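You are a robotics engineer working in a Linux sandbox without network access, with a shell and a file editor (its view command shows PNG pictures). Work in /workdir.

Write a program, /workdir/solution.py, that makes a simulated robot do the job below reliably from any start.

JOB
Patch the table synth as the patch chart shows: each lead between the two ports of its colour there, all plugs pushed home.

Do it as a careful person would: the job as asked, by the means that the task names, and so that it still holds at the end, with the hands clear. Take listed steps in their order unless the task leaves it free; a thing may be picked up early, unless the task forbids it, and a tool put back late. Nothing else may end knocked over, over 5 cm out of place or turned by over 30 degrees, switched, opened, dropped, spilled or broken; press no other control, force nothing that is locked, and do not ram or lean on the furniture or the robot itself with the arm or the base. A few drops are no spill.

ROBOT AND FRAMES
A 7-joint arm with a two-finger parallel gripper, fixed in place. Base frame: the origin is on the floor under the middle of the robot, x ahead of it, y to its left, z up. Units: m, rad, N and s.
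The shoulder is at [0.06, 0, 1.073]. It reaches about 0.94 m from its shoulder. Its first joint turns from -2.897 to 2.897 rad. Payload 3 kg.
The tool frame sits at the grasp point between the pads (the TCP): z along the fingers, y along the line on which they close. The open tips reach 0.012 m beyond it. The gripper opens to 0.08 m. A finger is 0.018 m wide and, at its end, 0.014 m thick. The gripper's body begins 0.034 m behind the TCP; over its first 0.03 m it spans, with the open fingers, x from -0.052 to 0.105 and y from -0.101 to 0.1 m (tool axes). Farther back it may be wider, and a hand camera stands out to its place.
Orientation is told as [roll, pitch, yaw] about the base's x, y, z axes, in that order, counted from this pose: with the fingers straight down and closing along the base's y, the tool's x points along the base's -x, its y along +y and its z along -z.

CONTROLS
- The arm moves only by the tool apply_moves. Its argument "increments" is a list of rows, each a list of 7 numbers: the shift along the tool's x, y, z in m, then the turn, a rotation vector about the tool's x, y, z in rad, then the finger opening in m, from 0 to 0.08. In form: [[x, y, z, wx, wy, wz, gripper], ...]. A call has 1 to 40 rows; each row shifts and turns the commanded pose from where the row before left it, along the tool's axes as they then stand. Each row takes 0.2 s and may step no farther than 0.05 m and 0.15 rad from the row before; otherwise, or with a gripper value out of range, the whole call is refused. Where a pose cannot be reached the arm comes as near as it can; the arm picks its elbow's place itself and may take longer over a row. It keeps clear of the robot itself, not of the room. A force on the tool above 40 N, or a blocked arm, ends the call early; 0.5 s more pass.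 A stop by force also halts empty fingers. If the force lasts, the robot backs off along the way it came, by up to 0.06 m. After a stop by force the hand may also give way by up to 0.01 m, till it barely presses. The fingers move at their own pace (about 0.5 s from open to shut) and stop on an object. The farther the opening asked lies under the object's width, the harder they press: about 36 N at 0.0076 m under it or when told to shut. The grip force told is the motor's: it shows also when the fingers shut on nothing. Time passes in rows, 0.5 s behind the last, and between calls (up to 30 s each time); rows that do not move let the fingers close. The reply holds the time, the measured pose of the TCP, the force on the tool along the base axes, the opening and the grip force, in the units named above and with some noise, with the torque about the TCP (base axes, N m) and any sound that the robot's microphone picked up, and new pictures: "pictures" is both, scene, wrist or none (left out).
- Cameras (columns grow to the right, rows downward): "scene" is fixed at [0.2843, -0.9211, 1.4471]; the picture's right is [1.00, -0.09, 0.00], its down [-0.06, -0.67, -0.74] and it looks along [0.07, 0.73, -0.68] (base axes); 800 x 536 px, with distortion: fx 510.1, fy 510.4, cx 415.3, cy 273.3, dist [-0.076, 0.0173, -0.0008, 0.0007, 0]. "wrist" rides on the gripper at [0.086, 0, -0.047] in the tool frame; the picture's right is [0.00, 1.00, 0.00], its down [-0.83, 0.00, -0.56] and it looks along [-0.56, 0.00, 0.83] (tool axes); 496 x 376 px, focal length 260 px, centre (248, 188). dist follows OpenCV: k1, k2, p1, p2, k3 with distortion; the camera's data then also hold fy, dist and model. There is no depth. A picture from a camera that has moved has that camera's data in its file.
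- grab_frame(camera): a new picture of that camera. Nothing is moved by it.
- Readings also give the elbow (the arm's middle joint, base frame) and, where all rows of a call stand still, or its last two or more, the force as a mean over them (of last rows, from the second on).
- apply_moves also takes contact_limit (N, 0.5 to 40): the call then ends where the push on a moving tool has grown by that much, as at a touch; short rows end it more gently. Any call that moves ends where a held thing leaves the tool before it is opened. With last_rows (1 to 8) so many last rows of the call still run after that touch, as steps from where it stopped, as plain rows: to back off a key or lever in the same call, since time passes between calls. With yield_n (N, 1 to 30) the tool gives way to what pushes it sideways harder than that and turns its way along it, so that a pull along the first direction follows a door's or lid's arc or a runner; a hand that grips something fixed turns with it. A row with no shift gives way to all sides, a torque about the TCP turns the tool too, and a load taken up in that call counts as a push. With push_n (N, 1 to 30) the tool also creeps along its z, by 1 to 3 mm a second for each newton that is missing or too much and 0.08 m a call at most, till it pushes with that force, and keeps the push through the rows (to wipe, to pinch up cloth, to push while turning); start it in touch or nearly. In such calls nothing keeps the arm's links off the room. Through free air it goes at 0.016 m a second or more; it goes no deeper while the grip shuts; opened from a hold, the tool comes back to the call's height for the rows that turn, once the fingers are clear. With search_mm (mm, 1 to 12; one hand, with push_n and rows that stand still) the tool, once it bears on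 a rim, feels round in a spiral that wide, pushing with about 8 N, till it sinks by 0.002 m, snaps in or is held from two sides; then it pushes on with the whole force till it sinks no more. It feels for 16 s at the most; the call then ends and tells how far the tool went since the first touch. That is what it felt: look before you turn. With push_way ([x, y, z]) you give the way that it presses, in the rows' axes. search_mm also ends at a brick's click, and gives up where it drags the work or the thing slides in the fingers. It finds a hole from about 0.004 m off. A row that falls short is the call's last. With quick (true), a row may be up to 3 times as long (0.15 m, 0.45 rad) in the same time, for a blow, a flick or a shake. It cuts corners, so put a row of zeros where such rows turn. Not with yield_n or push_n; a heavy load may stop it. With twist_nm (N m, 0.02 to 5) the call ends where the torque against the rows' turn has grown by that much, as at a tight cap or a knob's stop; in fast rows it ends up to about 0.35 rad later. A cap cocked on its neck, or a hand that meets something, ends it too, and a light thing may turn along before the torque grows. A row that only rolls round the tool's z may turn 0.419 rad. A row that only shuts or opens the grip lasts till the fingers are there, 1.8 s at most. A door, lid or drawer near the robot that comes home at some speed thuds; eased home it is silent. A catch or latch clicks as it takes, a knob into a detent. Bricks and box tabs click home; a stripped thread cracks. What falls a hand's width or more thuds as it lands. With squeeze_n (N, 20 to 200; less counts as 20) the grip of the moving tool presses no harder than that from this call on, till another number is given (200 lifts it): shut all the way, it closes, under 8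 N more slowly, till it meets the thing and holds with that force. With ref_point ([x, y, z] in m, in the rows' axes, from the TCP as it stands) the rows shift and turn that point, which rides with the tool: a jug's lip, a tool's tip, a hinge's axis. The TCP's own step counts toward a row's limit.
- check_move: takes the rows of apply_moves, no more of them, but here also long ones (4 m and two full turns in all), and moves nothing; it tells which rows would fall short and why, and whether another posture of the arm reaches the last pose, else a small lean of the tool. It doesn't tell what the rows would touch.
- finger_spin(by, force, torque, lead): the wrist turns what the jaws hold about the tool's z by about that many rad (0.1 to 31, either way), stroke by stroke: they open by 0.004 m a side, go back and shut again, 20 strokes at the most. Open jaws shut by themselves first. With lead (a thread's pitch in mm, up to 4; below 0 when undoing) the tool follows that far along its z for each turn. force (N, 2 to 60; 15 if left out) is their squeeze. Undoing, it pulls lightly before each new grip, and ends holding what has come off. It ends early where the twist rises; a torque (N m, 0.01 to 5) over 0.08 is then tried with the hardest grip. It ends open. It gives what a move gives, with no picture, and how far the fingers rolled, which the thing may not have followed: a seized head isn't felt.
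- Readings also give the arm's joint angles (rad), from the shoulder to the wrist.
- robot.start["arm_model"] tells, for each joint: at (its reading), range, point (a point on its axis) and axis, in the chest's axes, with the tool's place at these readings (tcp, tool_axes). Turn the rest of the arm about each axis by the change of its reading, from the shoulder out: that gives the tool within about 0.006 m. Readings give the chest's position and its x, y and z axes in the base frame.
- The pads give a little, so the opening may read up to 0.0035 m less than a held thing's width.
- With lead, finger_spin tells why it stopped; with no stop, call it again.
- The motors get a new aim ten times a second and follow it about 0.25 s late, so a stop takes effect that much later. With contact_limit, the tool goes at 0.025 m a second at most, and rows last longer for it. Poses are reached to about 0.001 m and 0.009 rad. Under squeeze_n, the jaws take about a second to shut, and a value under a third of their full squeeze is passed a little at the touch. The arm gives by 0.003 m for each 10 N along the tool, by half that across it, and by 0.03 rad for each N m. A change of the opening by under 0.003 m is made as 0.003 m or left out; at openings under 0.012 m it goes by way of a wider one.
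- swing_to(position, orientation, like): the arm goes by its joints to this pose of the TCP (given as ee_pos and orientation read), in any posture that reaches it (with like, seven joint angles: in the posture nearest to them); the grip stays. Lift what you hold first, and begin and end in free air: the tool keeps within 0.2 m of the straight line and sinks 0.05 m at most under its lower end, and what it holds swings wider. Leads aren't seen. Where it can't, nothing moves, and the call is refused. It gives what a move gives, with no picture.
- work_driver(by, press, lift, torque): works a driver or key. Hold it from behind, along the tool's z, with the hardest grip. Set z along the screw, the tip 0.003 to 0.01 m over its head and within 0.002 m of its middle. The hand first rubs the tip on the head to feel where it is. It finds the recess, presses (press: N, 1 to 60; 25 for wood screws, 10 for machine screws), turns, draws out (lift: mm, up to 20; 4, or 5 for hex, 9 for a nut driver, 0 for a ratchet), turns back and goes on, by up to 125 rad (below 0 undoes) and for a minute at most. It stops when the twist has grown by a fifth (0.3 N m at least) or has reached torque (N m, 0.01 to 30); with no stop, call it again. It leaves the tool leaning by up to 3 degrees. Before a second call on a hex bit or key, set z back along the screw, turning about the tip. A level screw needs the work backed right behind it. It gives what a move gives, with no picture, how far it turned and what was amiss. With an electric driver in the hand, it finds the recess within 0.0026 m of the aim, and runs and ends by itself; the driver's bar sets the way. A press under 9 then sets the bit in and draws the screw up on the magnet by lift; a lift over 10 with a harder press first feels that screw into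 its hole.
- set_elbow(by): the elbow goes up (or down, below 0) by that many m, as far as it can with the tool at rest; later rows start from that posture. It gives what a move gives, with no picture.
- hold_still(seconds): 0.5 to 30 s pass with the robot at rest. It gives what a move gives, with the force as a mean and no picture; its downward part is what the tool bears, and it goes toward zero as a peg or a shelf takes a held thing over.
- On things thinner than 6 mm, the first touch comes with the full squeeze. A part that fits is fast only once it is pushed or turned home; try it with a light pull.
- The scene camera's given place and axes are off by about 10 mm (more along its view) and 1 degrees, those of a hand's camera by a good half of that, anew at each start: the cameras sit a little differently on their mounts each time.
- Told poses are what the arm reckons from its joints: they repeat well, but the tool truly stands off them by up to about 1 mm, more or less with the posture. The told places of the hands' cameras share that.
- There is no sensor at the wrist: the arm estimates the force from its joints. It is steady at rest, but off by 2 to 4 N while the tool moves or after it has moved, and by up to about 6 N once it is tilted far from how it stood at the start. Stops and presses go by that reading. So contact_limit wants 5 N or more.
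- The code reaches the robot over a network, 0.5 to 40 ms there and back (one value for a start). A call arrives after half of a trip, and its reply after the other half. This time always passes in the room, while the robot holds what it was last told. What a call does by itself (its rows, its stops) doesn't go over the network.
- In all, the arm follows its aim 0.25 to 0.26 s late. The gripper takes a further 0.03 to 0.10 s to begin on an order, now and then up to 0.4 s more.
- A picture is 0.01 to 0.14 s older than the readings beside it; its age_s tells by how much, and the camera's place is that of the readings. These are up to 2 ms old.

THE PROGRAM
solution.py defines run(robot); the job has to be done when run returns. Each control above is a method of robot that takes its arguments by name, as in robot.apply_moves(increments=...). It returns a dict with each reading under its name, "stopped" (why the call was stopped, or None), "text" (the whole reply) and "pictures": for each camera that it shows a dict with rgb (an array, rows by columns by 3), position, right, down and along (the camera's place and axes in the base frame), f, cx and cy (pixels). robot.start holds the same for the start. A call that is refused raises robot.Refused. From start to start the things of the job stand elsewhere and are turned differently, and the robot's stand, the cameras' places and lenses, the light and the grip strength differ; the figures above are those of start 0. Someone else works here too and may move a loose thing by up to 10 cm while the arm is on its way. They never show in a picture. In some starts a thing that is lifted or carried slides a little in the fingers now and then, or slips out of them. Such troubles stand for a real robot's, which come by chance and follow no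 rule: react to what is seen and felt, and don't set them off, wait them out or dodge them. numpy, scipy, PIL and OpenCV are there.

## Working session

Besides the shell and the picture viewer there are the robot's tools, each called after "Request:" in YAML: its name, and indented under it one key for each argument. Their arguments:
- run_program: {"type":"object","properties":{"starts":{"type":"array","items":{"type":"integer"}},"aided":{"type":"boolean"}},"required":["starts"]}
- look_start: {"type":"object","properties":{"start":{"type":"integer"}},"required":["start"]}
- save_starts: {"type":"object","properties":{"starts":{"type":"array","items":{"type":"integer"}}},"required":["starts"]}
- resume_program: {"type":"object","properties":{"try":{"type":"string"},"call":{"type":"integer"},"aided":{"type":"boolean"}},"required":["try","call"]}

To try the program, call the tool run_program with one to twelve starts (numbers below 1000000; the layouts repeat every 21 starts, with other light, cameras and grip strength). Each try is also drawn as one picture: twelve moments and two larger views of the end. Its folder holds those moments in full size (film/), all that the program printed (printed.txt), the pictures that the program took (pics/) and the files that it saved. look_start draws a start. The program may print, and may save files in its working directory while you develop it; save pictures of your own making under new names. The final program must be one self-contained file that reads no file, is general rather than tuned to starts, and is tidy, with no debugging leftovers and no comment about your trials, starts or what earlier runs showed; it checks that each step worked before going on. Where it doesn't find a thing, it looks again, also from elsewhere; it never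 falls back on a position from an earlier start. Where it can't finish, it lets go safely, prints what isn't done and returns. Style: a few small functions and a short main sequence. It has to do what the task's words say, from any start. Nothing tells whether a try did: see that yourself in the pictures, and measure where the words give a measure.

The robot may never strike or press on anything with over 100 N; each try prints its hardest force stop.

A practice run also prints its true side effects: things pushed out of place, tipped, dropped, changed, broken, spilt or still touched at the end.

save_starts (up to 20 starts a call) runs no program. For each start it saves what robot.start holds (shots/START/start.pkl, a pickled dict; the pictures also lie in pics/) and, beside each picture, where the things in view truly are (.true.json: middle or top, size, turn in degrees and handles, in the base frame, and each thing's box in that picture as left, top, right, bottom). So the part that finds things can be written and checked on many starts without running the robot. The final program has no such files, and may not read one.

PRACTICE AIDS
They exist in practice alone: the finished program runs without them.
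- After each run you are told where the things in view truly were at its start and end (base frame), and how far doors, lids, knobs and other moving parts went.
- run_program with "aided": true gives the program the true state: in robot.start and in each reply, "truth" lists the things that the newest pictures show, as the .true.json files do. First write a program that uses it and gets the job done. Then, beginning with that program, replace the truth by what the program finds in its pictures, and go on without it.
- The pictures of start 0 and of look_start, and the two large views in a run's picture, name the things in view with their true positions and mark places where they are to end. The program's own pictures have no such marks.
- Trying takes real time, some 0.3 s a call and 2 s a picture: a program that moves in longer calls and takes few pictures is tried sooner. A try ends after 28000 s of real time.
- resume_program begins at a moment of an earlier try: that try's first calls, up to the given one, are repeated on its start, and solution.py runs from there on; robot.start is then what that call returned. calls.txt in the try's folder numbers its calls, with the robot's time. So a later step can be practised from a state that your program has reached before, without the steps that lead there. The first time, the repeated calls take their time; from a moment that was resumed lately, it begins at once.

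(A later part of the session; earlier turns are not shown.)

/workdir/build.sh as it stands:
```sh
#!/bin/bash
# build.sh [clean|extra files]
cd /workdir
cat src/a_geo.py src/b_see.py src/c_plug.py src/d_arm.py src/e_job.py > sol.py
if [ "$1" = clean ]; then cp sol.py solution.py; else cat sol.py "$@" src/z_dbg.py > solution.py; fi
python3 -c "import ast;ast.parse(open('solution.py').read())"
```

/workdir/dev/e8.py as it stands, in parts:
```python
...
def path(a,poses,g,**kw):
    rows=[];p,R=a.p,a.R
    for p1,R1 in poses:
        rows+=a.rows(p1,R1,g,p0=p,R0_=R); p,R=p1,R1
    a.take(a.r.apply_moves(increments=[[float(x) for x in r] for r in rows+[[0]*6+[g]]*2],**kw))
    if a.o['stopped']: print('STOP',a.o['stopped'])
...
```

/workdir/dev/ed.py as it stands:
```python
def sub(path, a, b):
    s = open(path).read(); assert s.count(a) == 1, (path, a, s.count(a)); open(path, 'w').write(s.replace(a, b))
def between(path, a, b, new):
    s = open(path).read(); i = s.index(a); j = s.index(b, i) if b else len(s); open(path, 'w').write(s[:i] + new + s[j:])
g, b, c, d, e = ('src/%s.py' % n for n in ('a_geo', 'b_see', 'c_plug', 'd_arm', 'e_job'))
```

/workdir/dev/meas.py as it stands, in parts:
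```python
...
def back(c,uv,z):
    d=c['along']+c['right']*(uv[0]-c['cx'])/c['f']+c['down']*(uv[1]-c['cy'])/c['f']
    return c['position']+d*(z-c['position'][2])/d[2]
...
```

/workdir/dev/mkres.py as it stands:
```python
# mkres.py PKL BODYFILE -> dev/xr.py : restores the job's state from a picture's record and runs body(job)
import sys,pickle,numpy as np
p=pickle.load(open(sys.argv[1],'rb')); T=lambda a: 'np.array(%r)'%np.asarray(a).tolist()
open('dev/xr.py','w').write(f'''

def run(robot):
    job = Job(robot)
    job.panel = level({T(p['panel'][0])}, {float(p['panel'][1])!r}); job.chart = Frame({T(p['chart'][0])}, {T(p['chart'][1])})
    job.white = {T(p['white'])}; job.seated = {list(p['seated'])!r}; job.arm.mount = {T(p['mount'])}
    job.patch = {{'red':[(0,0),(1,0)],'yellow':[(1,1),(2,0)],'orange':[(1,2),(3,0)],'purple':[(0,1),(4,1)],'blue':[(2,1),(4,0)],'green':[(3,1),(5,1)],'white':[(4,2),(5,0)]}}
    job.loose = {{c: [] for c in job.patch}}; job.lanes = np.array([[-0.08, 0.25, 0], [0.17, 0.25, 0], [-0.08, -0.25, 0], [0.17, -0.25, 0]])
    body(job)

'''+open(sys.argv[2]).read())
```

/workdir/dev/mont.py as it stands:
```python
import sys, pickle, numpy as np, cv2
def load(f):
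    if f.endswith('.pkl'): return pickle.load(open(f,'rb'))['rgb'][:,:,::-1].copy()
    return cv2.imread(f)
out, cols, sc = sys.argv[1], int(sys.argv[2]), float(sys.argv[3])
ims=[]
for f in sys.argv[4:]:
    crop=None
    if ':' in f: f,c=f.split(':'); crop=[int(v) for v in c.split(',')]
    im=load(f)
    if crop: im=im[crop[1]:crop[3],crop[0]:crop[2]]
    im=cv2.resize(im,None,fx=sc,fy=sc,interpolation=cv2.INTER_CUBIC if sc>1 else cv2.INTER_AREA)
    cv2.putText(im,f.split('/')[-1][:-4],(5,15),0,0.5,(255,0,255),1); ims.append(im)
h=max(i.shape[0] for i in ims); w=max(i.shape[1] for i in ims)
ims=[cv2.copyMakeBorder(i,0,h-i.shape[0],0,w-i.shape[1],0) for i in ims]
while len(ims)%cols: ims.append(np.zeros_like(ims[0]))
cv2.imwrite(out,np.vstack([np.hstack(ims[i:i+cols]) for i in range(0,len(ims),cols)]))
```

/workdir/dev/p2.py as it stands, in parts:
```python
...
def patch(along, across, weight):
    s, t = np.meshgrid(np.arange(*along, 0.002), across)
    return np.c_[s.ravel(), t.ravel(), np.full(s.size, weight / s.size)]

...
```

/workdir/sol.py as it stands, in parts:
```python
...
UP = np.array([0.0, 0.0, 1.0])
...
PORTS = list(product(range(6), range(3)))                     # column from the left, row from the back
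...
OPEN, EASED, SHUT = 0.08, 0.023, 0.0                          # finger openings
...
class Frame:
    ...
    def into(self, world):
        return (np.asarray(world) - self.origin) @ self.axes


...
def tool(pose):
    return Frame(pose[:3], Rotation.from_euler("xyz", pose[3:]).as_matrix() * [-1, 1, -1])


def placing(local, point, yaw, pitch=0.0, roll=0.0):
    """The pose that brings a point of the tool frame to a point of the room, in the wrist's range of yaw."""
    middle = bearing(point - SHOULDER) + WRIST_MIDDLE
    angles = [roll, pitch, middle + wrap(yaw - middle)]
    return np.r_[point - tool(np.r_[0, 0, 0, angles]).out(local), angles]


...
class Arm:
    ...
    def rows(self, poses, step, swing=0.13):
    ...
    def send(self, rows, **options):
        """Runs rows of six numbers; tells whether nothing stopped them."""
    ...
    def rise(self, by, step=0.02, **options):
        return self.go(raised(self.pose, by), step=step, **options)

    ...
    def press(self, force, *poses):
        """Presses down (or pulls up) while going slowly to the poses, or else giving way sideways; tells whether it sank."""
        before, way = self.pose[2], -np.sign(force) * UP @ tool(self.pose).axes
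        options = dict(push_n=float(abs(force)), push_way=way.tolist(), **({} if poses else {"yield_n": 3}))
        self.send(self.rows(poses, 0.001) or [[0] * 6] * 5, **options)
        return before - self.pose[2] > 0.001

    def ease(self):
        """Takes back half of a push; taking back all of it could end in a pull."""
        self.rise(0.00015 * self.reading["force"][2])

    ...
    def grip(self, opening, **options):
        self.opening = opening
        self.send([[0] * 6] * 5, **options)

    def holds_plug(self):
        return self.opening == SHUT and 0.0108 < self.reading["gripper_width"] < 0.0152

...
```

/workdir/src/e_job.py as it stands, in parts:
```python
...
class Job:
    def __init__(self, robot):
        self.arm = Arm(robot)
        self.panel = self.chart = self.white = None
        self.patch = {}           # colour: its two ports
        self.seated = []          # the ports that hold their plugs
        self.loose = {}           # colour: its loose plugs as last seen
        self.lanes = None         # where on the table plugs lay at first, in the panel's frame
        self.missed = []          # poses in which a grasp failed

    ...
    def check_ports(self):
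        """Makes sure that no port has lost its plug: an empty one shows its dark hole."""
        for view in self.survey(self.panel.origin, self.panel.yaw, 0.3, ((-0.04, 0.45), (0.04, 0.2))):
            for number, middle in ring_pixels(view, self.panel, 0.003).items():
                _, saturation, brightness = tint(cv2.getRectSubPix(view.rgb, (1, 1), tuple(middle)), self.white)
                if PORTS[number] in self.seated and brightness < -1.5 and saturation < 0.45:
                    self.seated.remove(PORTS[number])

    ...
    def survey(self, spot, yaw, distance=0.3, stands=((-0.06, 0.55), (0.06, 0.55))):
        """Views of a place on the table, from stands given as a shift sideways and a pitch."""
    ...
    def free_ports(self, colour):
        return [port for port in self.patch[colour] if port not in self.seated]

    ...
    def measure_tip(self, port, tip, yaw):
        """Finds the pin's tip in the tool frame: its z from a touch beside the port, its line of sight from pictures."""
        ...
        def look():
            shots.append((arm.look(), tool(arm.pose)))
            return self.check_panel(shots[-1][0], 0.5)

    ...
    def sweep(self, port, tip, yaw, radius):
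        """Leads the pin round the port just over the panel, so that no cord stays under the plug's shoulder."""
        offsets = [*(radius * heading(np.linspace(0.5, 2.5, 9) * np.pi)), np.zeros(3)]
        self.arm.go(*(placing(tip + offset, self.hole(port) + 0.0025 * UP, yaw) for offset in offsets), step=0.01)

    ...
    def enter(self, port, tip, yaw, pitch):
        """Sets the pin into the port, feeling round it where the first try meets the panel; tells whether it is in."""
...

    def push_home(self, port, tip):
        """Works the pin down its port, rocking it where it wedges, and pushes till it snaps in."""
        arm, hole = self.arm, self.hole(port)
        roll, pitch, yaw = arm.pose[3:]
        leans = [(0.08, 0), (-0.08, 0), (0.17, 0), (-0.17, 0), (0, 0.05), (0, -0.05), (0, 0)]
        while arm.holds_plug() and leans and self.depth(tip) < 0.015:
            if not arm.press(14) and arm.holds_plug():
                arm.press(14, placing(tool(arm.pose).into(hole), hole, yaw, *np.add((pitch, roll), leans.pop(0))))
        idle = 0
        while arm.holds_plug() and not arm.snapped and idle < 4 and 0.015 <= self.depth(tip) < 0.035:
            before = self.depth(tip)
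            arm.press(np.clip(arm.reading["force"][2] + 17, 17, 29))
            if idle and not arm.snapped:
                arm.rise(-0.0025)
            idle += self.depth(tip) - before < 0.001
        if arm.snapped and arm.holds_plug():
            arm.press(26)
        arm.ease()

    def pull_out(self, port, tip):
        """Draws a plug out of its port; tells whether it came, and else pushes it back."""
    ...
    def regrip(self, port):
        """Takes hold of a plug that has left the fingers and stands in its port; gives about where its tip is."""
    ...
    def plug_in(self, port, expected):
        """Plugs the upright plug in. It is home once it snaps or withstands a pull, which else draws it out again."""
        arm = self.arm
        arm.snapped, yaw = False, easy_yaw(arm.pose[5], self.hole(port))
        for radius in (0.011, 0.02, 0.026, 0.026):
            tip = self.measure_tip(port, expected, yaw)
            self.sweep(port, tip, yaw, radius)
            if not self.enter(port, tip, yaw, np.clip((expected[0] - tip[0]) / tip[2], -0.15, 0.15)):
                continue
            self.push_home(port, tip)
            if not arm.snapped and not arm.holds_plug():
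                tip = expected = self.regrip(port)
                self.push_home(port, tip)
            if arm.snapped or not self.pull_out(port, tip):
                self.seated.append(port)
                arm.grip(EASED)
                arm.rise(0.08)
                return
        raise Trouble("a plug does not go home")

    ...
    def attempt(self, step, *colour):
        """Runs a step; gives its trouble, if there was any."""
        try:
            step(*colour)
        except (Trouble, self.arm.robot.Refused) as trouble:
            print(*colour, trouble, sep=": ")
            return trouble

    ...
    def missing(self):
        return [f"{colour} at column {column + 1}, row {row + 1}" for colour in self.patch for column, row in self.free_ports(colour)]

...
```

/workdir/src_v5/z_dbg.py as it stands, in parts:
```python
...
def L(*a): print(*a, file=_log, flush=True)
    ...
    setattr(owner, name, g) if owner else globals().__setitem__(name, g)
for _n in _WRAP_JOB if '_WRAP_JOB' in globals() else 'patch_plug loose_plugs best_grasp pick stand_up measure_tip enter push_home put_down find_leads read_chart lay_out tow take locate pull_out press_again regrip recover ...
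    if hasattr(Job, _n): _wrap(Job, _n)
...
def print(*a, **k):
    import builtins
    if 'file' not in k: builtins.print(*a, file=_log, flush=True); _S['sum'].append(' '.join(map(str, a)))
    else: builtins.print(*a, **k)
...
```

```bash
cd /workdir; python3 dev/brief.py runs/029_start58; grep "swing\|reach" runs/029_start58/log.txt | cut -c1-150; tail -32 runs/029_start58/log.txt | cut -c1-170;  python3 dev/mont.py v/a.png 3 1 $(ls runs/029_start58/*measure_tip.pkl | tail -2) runs/029_start58/*end.pkl
```

```text
== runs/029_start58
 PUT SEARCH
orange c27 t1046: SWING pic010 MT[1,2] tilt1 pitch-0.01 pP!p
orange c75 t1143: pic017 g(r0.0 p0.00) MT[3,0] tilt2 pitch0.08 prprpPPPPPP!p
  reach 29 swing_to [-0.017, -0.449, -0.007, 2.19, -0.007, 1.389, -0.778] N
> take [[0.2389 0.3668 0.7419 0.     0.     1.6903]] call 85 t 1165.7 q [-0.911, -0.312, 2.166, 2.656, 0.728, 0.401, -1.105]
< pick [[0.     0.     0.0065], [-1.  0.  0.]] cpu 2.0
> stand_up [[0.     0.     0.0065], [-1.  0.  0.]] call 90 t 1176.6 q [-1.033, -0.483, 2.347, 2.58, 1.045, 0.394, -1.325]
< stand_up [0.0059 0.     0.0575] cpu 0.2
> measure_tip [[3, 0], [0.0059 0.     0.0575], -0.8190] call 98 t 1199.6 q [-0.67, -0.442, 1.674, 2.731, 0.929, 0.565, 0.988]
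  pic 019_measure_tip
   truth in hand orange plug [ 0.0023 -0.0004  0.0105] 2
   102 {'contact_limit': 6} [0.4648, 0.1567, 0.822] [0.0, 0.0, -0.821] F [-0.9, 0.2, 0.1] 0.0137  stopped in row 8: the force on the tool changed by as much as was asked;
  pic 020_measure_tip
   truth in hand orange plug [0.0025 0.0008 0.0111] 2
  pic 021_measure_tip
   truth in hand orange plug [ 0.0027 -0.0001  0.0107] 2
< find_pin [0.7428, 0.0006, 0.0460] cpu 0.0
< measure_tip [0.0022 0.0006 0.0486] cpu 0.3
> enter [[3, 0], [0.0022 0.0006 0.0486], -0.8190, 0.0767] call 107 t 1213.9 q [-0.508, 0.326, 0.796, 2.552, -0.586, 0.422, 1.618]
   111 {'contact_limit': 6} [0.4731, 0.1642, 0.8136] [0.0, 0.071, -0.818] F [-2.0, 1.3, -0.1] 0.0137  stopped in row 7: the force on the tool changed by as much as was as
< enter True cpu 0.0
> push_home [[3, 0], [0.0022 0.0006 0.0486]] call 111 t 1218.4 q [-0.536, 0.387, 0.796, 2.531, -0.534, 0.424, 1.543]
   112 {'push_n': 14.0, 'yield_n': 3} [0.473, 0.1642, 0.8135] [0.003, 0.071, -0.819] F [-1.8, 0.3, 14.0] 0.0137  None
   113 {'push_n': 14.0} [0.473, 0.1644, 0.8132] [0.0, 0.143, -0.813] F [-9.5, 7.1, 15.5] 0.0137  None
   114 {'push_n': 14.0, 'yield_n': 3} [0.4729, 0.1644, 0.8132] [0.002, 0.145, -0.815] F [-3.2, 1.5, 14.1] 0.0137  None
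   115 {'push_n': 14.0} [0.4698, 0.1681, 0.8045] [-0.001, 0.011, -0.818] F [1.8, -1.3, 8.6] 0.0137  None
   116 {'push_n': 25.6, 'yield_n': 3} [0.4702, 0.1682, 0.8018] [-0.003, 0.003, -0.819] F [-0.6, -3.2, 23.4] 0.0137  None
   117 {'push_n': 29.0, 'yield_n': 3} [0.4705, 0.1681, 0.7986] [-0.009, 0.004, -0.818] F [-0.9, -4.0, 26.5] 0.0137  None
   118 {'push_n': 29.0, 'yield_n': 3} [0.4705, 0.1679, 0.7967] [-0.009, 0.003, -0.82] F [-1.8, -2.7, 28.2] 0.0137  None
   119 {'push_n': 29.0, 'yield_n': 3} [0.4705, 0.168, 0.7953] [-0.009, 0.002, -0.822] F [-1.8, -2.9, 27.7] 0.0137  None
   120 {'push_n': 29.0, 'yield_n': 3} [0.4703, 0.1681, 0.7939] [-0.009, 0.002, -0.822] F [-1.5, -3.2, 27.4] 0.0137  None
   121 {'push_n': 29.0, 'yield_n': 3} [0.4703, 0.168, 0.7933] [-0.009, 0.0, -0.822] F [-1.5, -3.4, 27.3] 0.0137  None
   122 {'push_n': 29.0, 'yield_n': 3} [0.4702, 0.168, 0.7928] [-0.009, 0.0, -0.824] F [-1.5, -3.8, 27.4] 0.0137 snap None
   123 {'push_n': 26.0, 'yield_n': 3} [0.4702, 0.168, 0.7928] [-0.007, -0.002, -0.824] F [-1.9, -3.7, 27.7] 0.0137  None
   124 {} [0.4702, 0.1679, 0.7928] [-0.01, -0.002, -0.824] F [1.7, -2.4, 13.1] 0.0137  None
  pic 022_end
```

View /workdir/v/a.png

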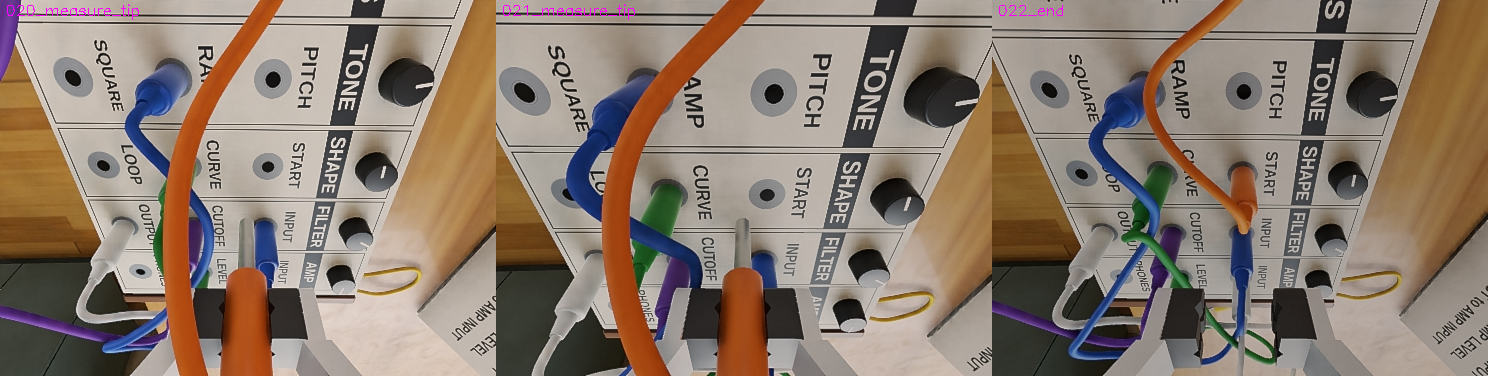

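```bash
cd /workdir && cat > dev/t24.py <<'EOF'
import sys,re,glob; sys.path.insert(0,'/workdir')
import numpy as np
num=lambda s:[float(x) for x in re.findall(r'-?\d+\.\d*(?:e-?\d+)?',s)]
R=[]
for d in sorted(glob.glob(sys.argv[1])):
    cur=None
    for l in open(d+'/log.txt'):
        if l.startswith('< pick'): cur=dict(d=d[5:],held=num(l)[:6],P=0,second=True,ease=None)
        elif cur is None: continue
        elif l.startswith('< stand_up'): cur['exp']=num(l)[:3]
        elif l.startswith('> lay_out'): cur['second']=False
        elif l.startswith('< measure_tip') and 'tip' not in cur: cur['tip']=num(l)[:3]; R.append(cur)
        elif l.startswith('> push_home'): cur['port']=l[13:19]
        elif 'push_n' in l and num(l.split(':')[1].split(',')[0].replace('}','')+'.')[0]>14.5: cur['P']+=1
for sec in (False,True):
  for flip in (False,True):
    a=[r for r in R if r['second']==sec and (r['held'][3]<0)==flip]
    if a: print('second',sec,'flip',flip,len(a),np.percentile([r['tip'][2] for r in a],[0,5,25,50,75,100]).round(4),'minus expected',np.percentile([r['tip'][2]-r['exp'][2] for r in a],[0,5,50,100]).round(4))
for r in sorted(R,key=lambda r:r['tip'][2])[:22]: print(r['d'],r.get('port'),'2nd' if r['second'] else '1st',np.round(r['held'],3)[[2,3,5]],r['tip'][2],'P',r['P'])
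EOF
python3 dev/t24.py 'runs/02[3579]_*'
```

```text
second False flip False 88 [0.0563 0.06   0.061  0.0617 0.0626 0.0691] minus expected [-0.003   0.0007  0.0024  0.0067]
second True flip False 71 [0.0483 0.057  0.06   0.062  0.0628 0.0711] minus expected [-0.0075 -0.0027  0.0024  0.0094]
second True flip True 20 [0.0486 0.0492 0.053  0.0538 0.0575 0.0616] minus expected [-0.0089 -0.0083 -0.0038  0.0029]
023_start0 0.8214 2nd [0.008 0.854 0.52 ] 0.0483 P 0
029_start58 [3, 0] 2nd [ 0.006 -1.     0.   ] 0.0486 P 8
027_start58 [3, 0] 2nd [ 0.006 -1.     0.   ] 0.0492 P 7
027_start55 [1, 2] 2nd [0.008 0.939 0.343] 0.0518 P 2
027_start57 [0, 0] 2nd [ 0.006 -1.     0.   ] 0.0523 P 1
027_start59 [2, 0] 2nd [ 0.006 -1.     0.   ] 0.0525 P 2
027_start59 [3, 0] 2nd [ 0.006 -1.     0.   ] 0.053 P 1
027_start61 [0, 0] 2nd [ 0.006 -1.     0.   ] 0.053 P 2
025_start53 [0, 0] 2nd [ 0.006 -1.     0.   ] 0.0534 P 1
025_start53 [2, 0] 2nd [0.006 1.    0.   ] 0.0535 P 2
027_start58 [0, 0] 2nd [ 0.006 -1.     0.   ] 0.0535 P 1
027_start61 [3, 0] 2nd [ 0.006 -1.     0.   ] 0.0535 P 2
025_start44 [2, 0] 2nd [ 0.006 -1.     0.   ] 0.0536 P 2
027_start61 [4, 0] 2nd [ 0.006 -1.     0.   ] 0.0539 P 2
027_start54 [3, 0] 2nd [ 0.006 -1.     0.   ] 0.0551 P 1
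027_start58 [1, 2] 1st [0.008 0.939 0.343] 0.0563 P 3
027_start57 [4, 0] 2nd [0.008 0.939 0.343] 0.0567 P 1
027_start55 [0, 0] 2nd [ 0.008 -0.986  0.169] 0.057 P 2
025_start44 [3, 0] 2nd [ 0.009  1.    -0.026] 0.0573 P 1
027_start55 [2, 0] 2nd [ 0.008 -0.986  0.169] 0.0573 P 2
027_start60 [2, 0] 2nd [ 0.006 -1.     0.   ] 0.0573 P 2
025_start48 [5, 1] 2nd [0.008 0.939 0.343] 0.0577 P 1
```

```bash
cd /workdir && python3 - <<'EOF'
import sys; sys.path.insert(0,'dev')
from ed import *
sub(e,'''    def push_home(self, port, tip):
        """Works the pin down its port, rocking it where it wedges, and pushes till it snaps in."""
        arm, hole = self.arm, self.hole(port)
''','''    def work_in(self, port, tip):
        """Works the pin half way down its port, rocking it where it wedges."""
        arm, hole = self.arm, self.hole(port)
''')
sub(e,'''        idle = 0
''','''
    def grip_higher(self, tip):
        """Shifts the fingers up the standing plug, so that the hand stays over the other plugs' cords."""
        arm, depth = self.arm, self.depth(tip)
        arm.ease()
        arm.grip(0.019)
        arm.rise(0.061 - tip[2] + self.depth(tip) - depth)
        arm.grip(SHUT)
        tip[2] += depth - self.depth(tip)

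    def push_home(self, port, tip):
        """Pushes the plug down till it snaps in, only a little harder than it resists."""
        arm, idle = self.arm, 0
        self.work_in(port, tip)
        if tip[2] < 0.053 and arm.holds_plug() and self.depth(tip) >= 0.015:
            self.grip_higher(tip)
''')
EOF
sed -i 's/0.015 <= self.depth(tip) < 0.035/0.012 < self.depth(tip) < 0.035/' src/e_job.py
sed -n '/def enter/,/def regrip/p' src/e_job.py; grep -n "^ *11[0-6] \|^11[0-6] " runs/029_start58/calls.txt; head -3 runs/029_start58/calls.txt; tail -3 runs/029_start58/calls.txt
```

```text
    def enter(self, port, tip, yaw, pitch):
        """Sets the pin into the port, feeling round it where the first try meets the panel; tells whether it is in."""
        arm = self.arm
        for aside in [(0, 0), (0.0025, 0), (-0.0025, 0), (0, 0.002), (0, -0.002)]:
            arm.settle(placing(tip + [*aside, 0], self.hole(port) + 0.006 * UP, yaw, pitch))
            arm.rise(-0.024, step=0.004, contact_limit=6)
            if self.depth(tip) < 0.004:
                arm.press(10)
            if self.depth(tip) > 0.004:
                return True
            arm.rise(0.01)

    def work_in(self, port, tip):
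        """Works the pin half way down its port, rocking it where it wedges."""
        arm, hole = self.arm, self.hole(port)
        roll, pitch, yaw = arm.pose[3:]
        leans = [(0.08, 0), (-0.08, 0), (0.17, 0), (-0.17, 0), (0, 0.05), (0, -0.05), (0, 0)]
        while arm.holds_plug() and leans and self.depth(tip) < 0.015:
            if not arm.press(14) and arm.holds_plug():
                arm.press(14, placing(tool(arm.pose).into(hole), hole, yaw, *np.add((pitch, roll), leans.pop(0))))

    def grip_higher(self, tip):
        """Shifts the fingers up the standing plug, so that the hand stays over the other plugs' cords."""
        arm, depth = self.arm, self.depth(tip)
        arm.ease()
        arm.grip(0.019)
        arm.rise(0.061 - tip[2] + self.depth(tip) - depth)
        arm.grip(SHUT)
        tip[2] += depth - self.depth(tip)

    def push_home(self, port, tip):
        """Pushes the plug down till it snaps in, only a little harder than it resists."""
        arm, idle = self.arm, 0
        self.work_in(port, tip)
        if tip[2] < 0.053 and arm.holds_plug() and self.depth(tip) >= 0.015:
            self.grip_higher(tip)
        while arm.holds_plug() and not arm.snapped and idle < 4 and 0.012 < self.depth(tip) < 0.035:
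            before = self.depth(tip)
            arm.press(np.clip(arm.reading["force"][2] + 17, 17, 29))
            if idle and not arm.snapped:
                arm.rise(-0.0025)
            idle += self.depth(tip) - before < 0.001
        if arm.snapped and arm.holds_plug():
            arm.press(26)
        arm.ease()

    def pull_out(self, port, tip):
        """Draws a plug out of its port; tells whether it came, and else pushes it back."""
        for force in (14, 14, 18, 18, 22, 22, 26, 26, 26, 26):
            self.arm.press(-force)
            if self.depth(tip) < 0.003:
                break
        if self.depth(tip) < 0.003 and self.arm.holds_plug():
            return True
        self.push_home(port, tip)

    def regrip(self, port):
110:110 212.4 s apply_moves
111:111 212.4 s grab_frame
112:112 213.5 s apply_moves
113:113 213.5 s grab_frame
114:114 215.3 s check_move
115:115 216.2 s apply_moves
116:116 219.9 s apply_moves
1 1.1 s apply_moves
2 3.0 s apply_moves
3 3.0 s grab_frame
650 1239.7 s apply_moves
651 1241.2 s apply_moves
652 1241.2 s grab_frame
```

```bash
cd /workdir && cat > dev/b3.py <<'EOF'
def body(job):
    arm = job.arm; arm.opening = SHUT; _S['colour'] = 'green'
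    job.attempt(job.plug_in, (5, 1), np.array([-0.0059, 0, 0.0593]))
    job.survey(job.hole((5, 1)), job.panel.yaw + 1.5, 0.22, ((-0.03, 0.6), (0.03, 0.3)))
EOF
sed -i 's/print(\*colour, trouble, sep=": ")/print(*colour[:1], trouble, sep=": ")/' /dev/null; python3 dev/mkres.py runs/027_start60/080_measure_tip.pkl dev/b3.py && ./build.sh dev/xr.py; grep "> measure_tip \[\[5, 1\]" runs/027_start60/log.txt | cut -c1-120
```

```text
> measure_tip [[5, 1], [-0.0059  0.      0.0593], -1.3250] call 431 t 831.2 q [0.119, 0.415, -0.853, 2.36, 0.586, 0.576,
sed: couldn't edit /dev/null: not a regular file
```

```bash
cd /workdir && cat > dev/b3.py <<'EOF'
def body(job):
    arm = job.arm; arm.opening = SHUT; _S['colour'] = 'green'
    port, tip, yaw, expected = (5, 1), np.array([-0.0042, 0, 0.0615]), -1.325, np.array([-0.0059, 0, 0.0593])
    arm.look(); job.pull_out(port, tip); arm.look()
    for radius in (0.02, 0.026, 0.026):
        tip = job.measure_tip(port, expected, yaw)
        job.sweep(port, tip, yaw, radius); arm.look()
        if not job.enter(port, tip, yaw, np.clip((expected[0] - tip[0]) / tip[2], -0.15, 0.15)):
            continue
        arm.look(); job.push_home(port, tip)
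        if arm.snapped or not job.pull_out(port, tip):
            arm.grip(EASED); arm.rise(0.08); break
EOF
python3 dev/mkres.py runs/027_start60/080_measure_tip.pkl dev/b3.py && ./build.sh dev/xr.py
```

```text
(no output)
```

Request:
resume_program:
  try: "027_start60"
  call: 455
  aided: true

```text
start 60: the program crashed; ended at 878 s after 12 calls; force stops 0; side effects: synth was pushed out of place; synth green lead b is still touched; synth green lead is still touched; picture: runs/030_start60/film.png
truly, at the start (base frame, m): red lead middle [0.478, 0.199, 0.733]; red plug middle [0.465, 0.077, 0.737], turned 18.0 degrees; red plug middle [0.501, 0.078, 0.737], turned 17.0 degrees; yellow lead middle [0.367, -0.542, 0.733]; yellow plug middle [0.327, -0.426, 0.737], turned -178.0 degrees; yellow plug middle [0.362, -0.419, 0.737], turned 59.0 degrees; orange lead middle [0.298, 0.221, 0.733]; orange plug middle [0.305, 0.099, 0.737], turned -179.0 degrees; orange plug middle [0.34, 0.106, 0.737], turned 157.0 degrees; purple lead middle [0.51, -0.573, 0.733]; purple plug middle [0.512, -0.45, 0.737], turned 163.0 degrees; purple plug middle [0.547, -0.456, 0.737], turned 40.0 degrees; blue lead middle [0.604, 0.209, 0.733]; blue plug middle [0.586, 0.087, 0.737], turned 16.0 degrees; blue plug middle [0.621, 0.087, 0.737], turned 166.0 degrees; green lead middle [0.397, 0.185, 0.733]
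truly, at the end (base frame, m): yellow lead middle [0.367, -0.542, 0.733]; yellow plug middle [0.327, -0.426, 0.737], turned -178.0 degrees; yellow plug middle [0.362, -0.419, 0.737], turned 59.0 degrees; orange lead middle [0.298, 0.221, 0.733]; orange plug middle [0.305, 0.099, 0.737], turned -179.0 degrees; orange plug middle [0.34, 0.106, 0.737], turned 157.0 degrees; purple lead middle [0.37, -0.219, 0.862]; purple plug middle [0.384, -0.12, 0.795], turned -47.0 degrees; purple plug middle [0.426, -0.286, 0.881], turned -60.0 degrees; blue lead middle [0.418, -0.272, 0.899]; blue plug middle [0.472, -0.274, 0.882], turned 99.0 degrees; green lead middle [0.456, -0.309, 0.936]; green plug middle [0.415, -0.245, 0.86], turned 111.0 degrees; green plug middle [0.435, -0.323, 0.913], turned 97.0 degrees; white lead middle [0.451, -0.334, 0.931]; white plug middle [0.379, -0.298, 0.882], turned -61.0 degrees
Traceback (most recent call last):
  File "solution.py", line 1242, in run
    _run(_Robot(robot)); _S['tag'] = 'end'; _S['job'].arm.look(); open('summary.txt', 'w').write('\n'.join(_S['sum']) + '\n')
    ~~~~^^^^^^^^^^^^^^^
  File "solution.py", line 1161, in run
    body(job)
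    ~~~~^^^^^
  File "solution.py", line 1168, in body
    tip = job.measure_tip(port, expected, yaw)
  File "solution.py", line 1194, in g
    try: r = f(*a, **k)
             ~^^^^^^^^^
  File "solution.py", line 892, in measure_tip
    raise Trouble("the ports are not where they were")
<run_path>.Trouble: the ports are not where they were
```

```bash
cd /workdir; cat > dev/b3.py <<'EOF'
def body(job):
    arm = job.arm; arm.opening = SHUT; _S['colour'] = 'green'
    port, tip, yaw, expected = (5, 1), np.array([-0.0042, 0, 0.0615]), -1.325, np.array([-0.0059, 0, 0.0593])
    def twist(force, n):
        base = arm.pose.copy(); held = tool(base).into(job.hole(port))
        poses = [placing(held, job.hole(port), base[5] + a, base[4], base[3]) for a in [0.26, -0.26] * n + [0]]
        way = -np.sign(force) * UP @ tool(base).axes
        arm.send(arm.rows(poses, 0.01, 0.14), push_n=abs(force), push_way=way.tolist())
        L('twist', force, 'depth', job.depth(tip), arm.reading['moment'])
    arm.look()
    twist(28, 2); twist(28, 2); arm.ease(); arm.look()
    arm.press(-10); L('depth', job.depth(tip))
    for k in range(4):
        twist(-10, 2); arm.look()
        if job.depth(tip) < 0.012: break
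EOF
python3 dev/mkres.py runs/027_start60/080_measure_tip.pkl dev/b3.py && ./build.sh dev/xr.py; python3 dev/mont.py v/a.png 3 1 runs/030_start60/00[123]*.pkl
```

```text
(no output)
```

View /workdir/v/a.png

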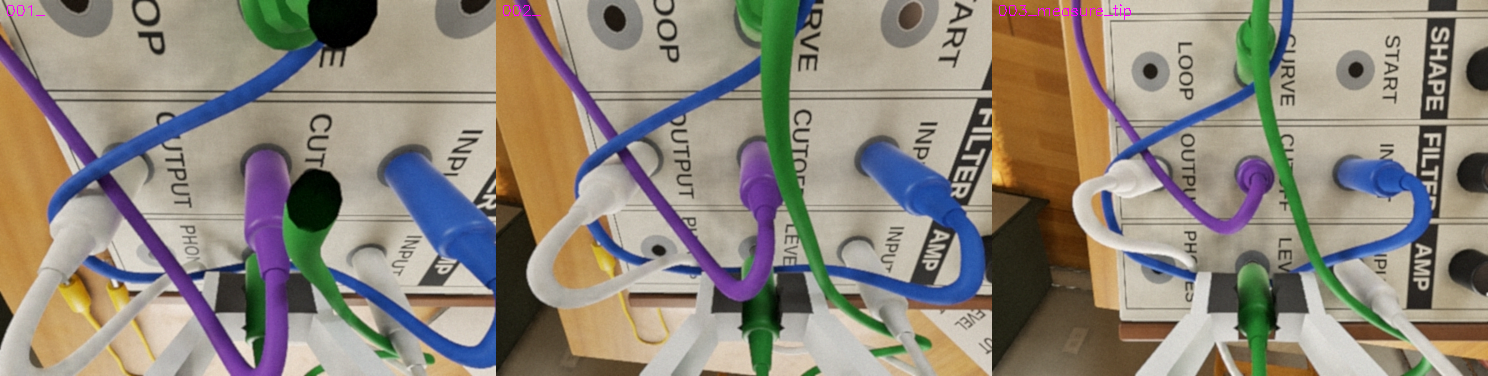

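Request:
resume_program:
  try: "027_start60"
  call: 455
  aided: true

```text
start 60: the program ran to its end; ended at 889 s after 15 calls; force stops 0; side effects: synth green lead b is still touched; synth green lead is still touched; picture: runs/031_start60/film.png
truly, at the start (base frame, m): red lead middle [0.478, 0.199, 0.733]; red plug middle [0.465, 0.077, 0.737], turned 18.0 degrees; red plug middle [0.501, 0.078, 0.737], turned 17.0 degrees; yellow lead middle [0.367, -0.542, 0.733]; yellow plug middle [0.327, -0.426, 0.737], turned -178.0 degrees; yellow plug middle [0.362, -0.419, 0.737], turned 59.0 degrees; orange lead middle [0.298, 0.221, 0.733]; orange plug middle [0.305, 0.099, 0.737], turned -179.0 degrees; orange plug middle [0.34, 0.106, 0.737], turned 157.0 degrees; purple lead middle [0.51, -0.573, 0.733]; purple plug middle [0.512, -0.45, 0.737], turned 163.0 degrees; purple plug middle [0.547, -0.456, 0.737], turned 40.0 degrees; blue lead middle [0.604, 0.209, 0.733]; blue plug middle [0.586, 0.087, 0.737], turned 16.0 degrees; blue plug middle [0.621, 0.087, 0.737], turned 166.0 degrees; green lead middle [0.397, 0.185, 0.733]
truly, at the end (base frame, m): red lead middle [0.448, -0.032, 0.804]; red plug middle [0.435, -0.066, 0.781], turned 5.0 degrees; yellow lead middle [0.367, -0.542, 0.733]; yellow plug middle [0.327, -0.426, 0.737], turned -178.0 degrees; yellow plug middle [0.362, -0.419, 0.737], turned 59.0 degrees; orange lead middle [0.298, 0.221, 0.733]; orange plug middle [0.305, 0.099, 0.737], turned -179.0 degrees; orange plug middle [0.34, 0.106, 0.737], turned 157.0 degrees; purple lead middle [0.377, -0.195, 0.801]; purple plug middle [0.388, -0.077, 0.784], turned -51.0 degrees; purple plug middle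 [0.432, -0.263, 0.781], turned -63.0 degrees; blue lead middle [0.425, -0.262, 0.808]; blue plug middle [0.478, -0.253, 0.782], turned 98.0 degrees; green lead middle [0.466, -0.309, 0.823]; green plug middle [0.421, -0.217, 0.782], turned 110.0 degrees; green plug middle [0.443, -0.31, 0.809], turned 95.0 degrees
```

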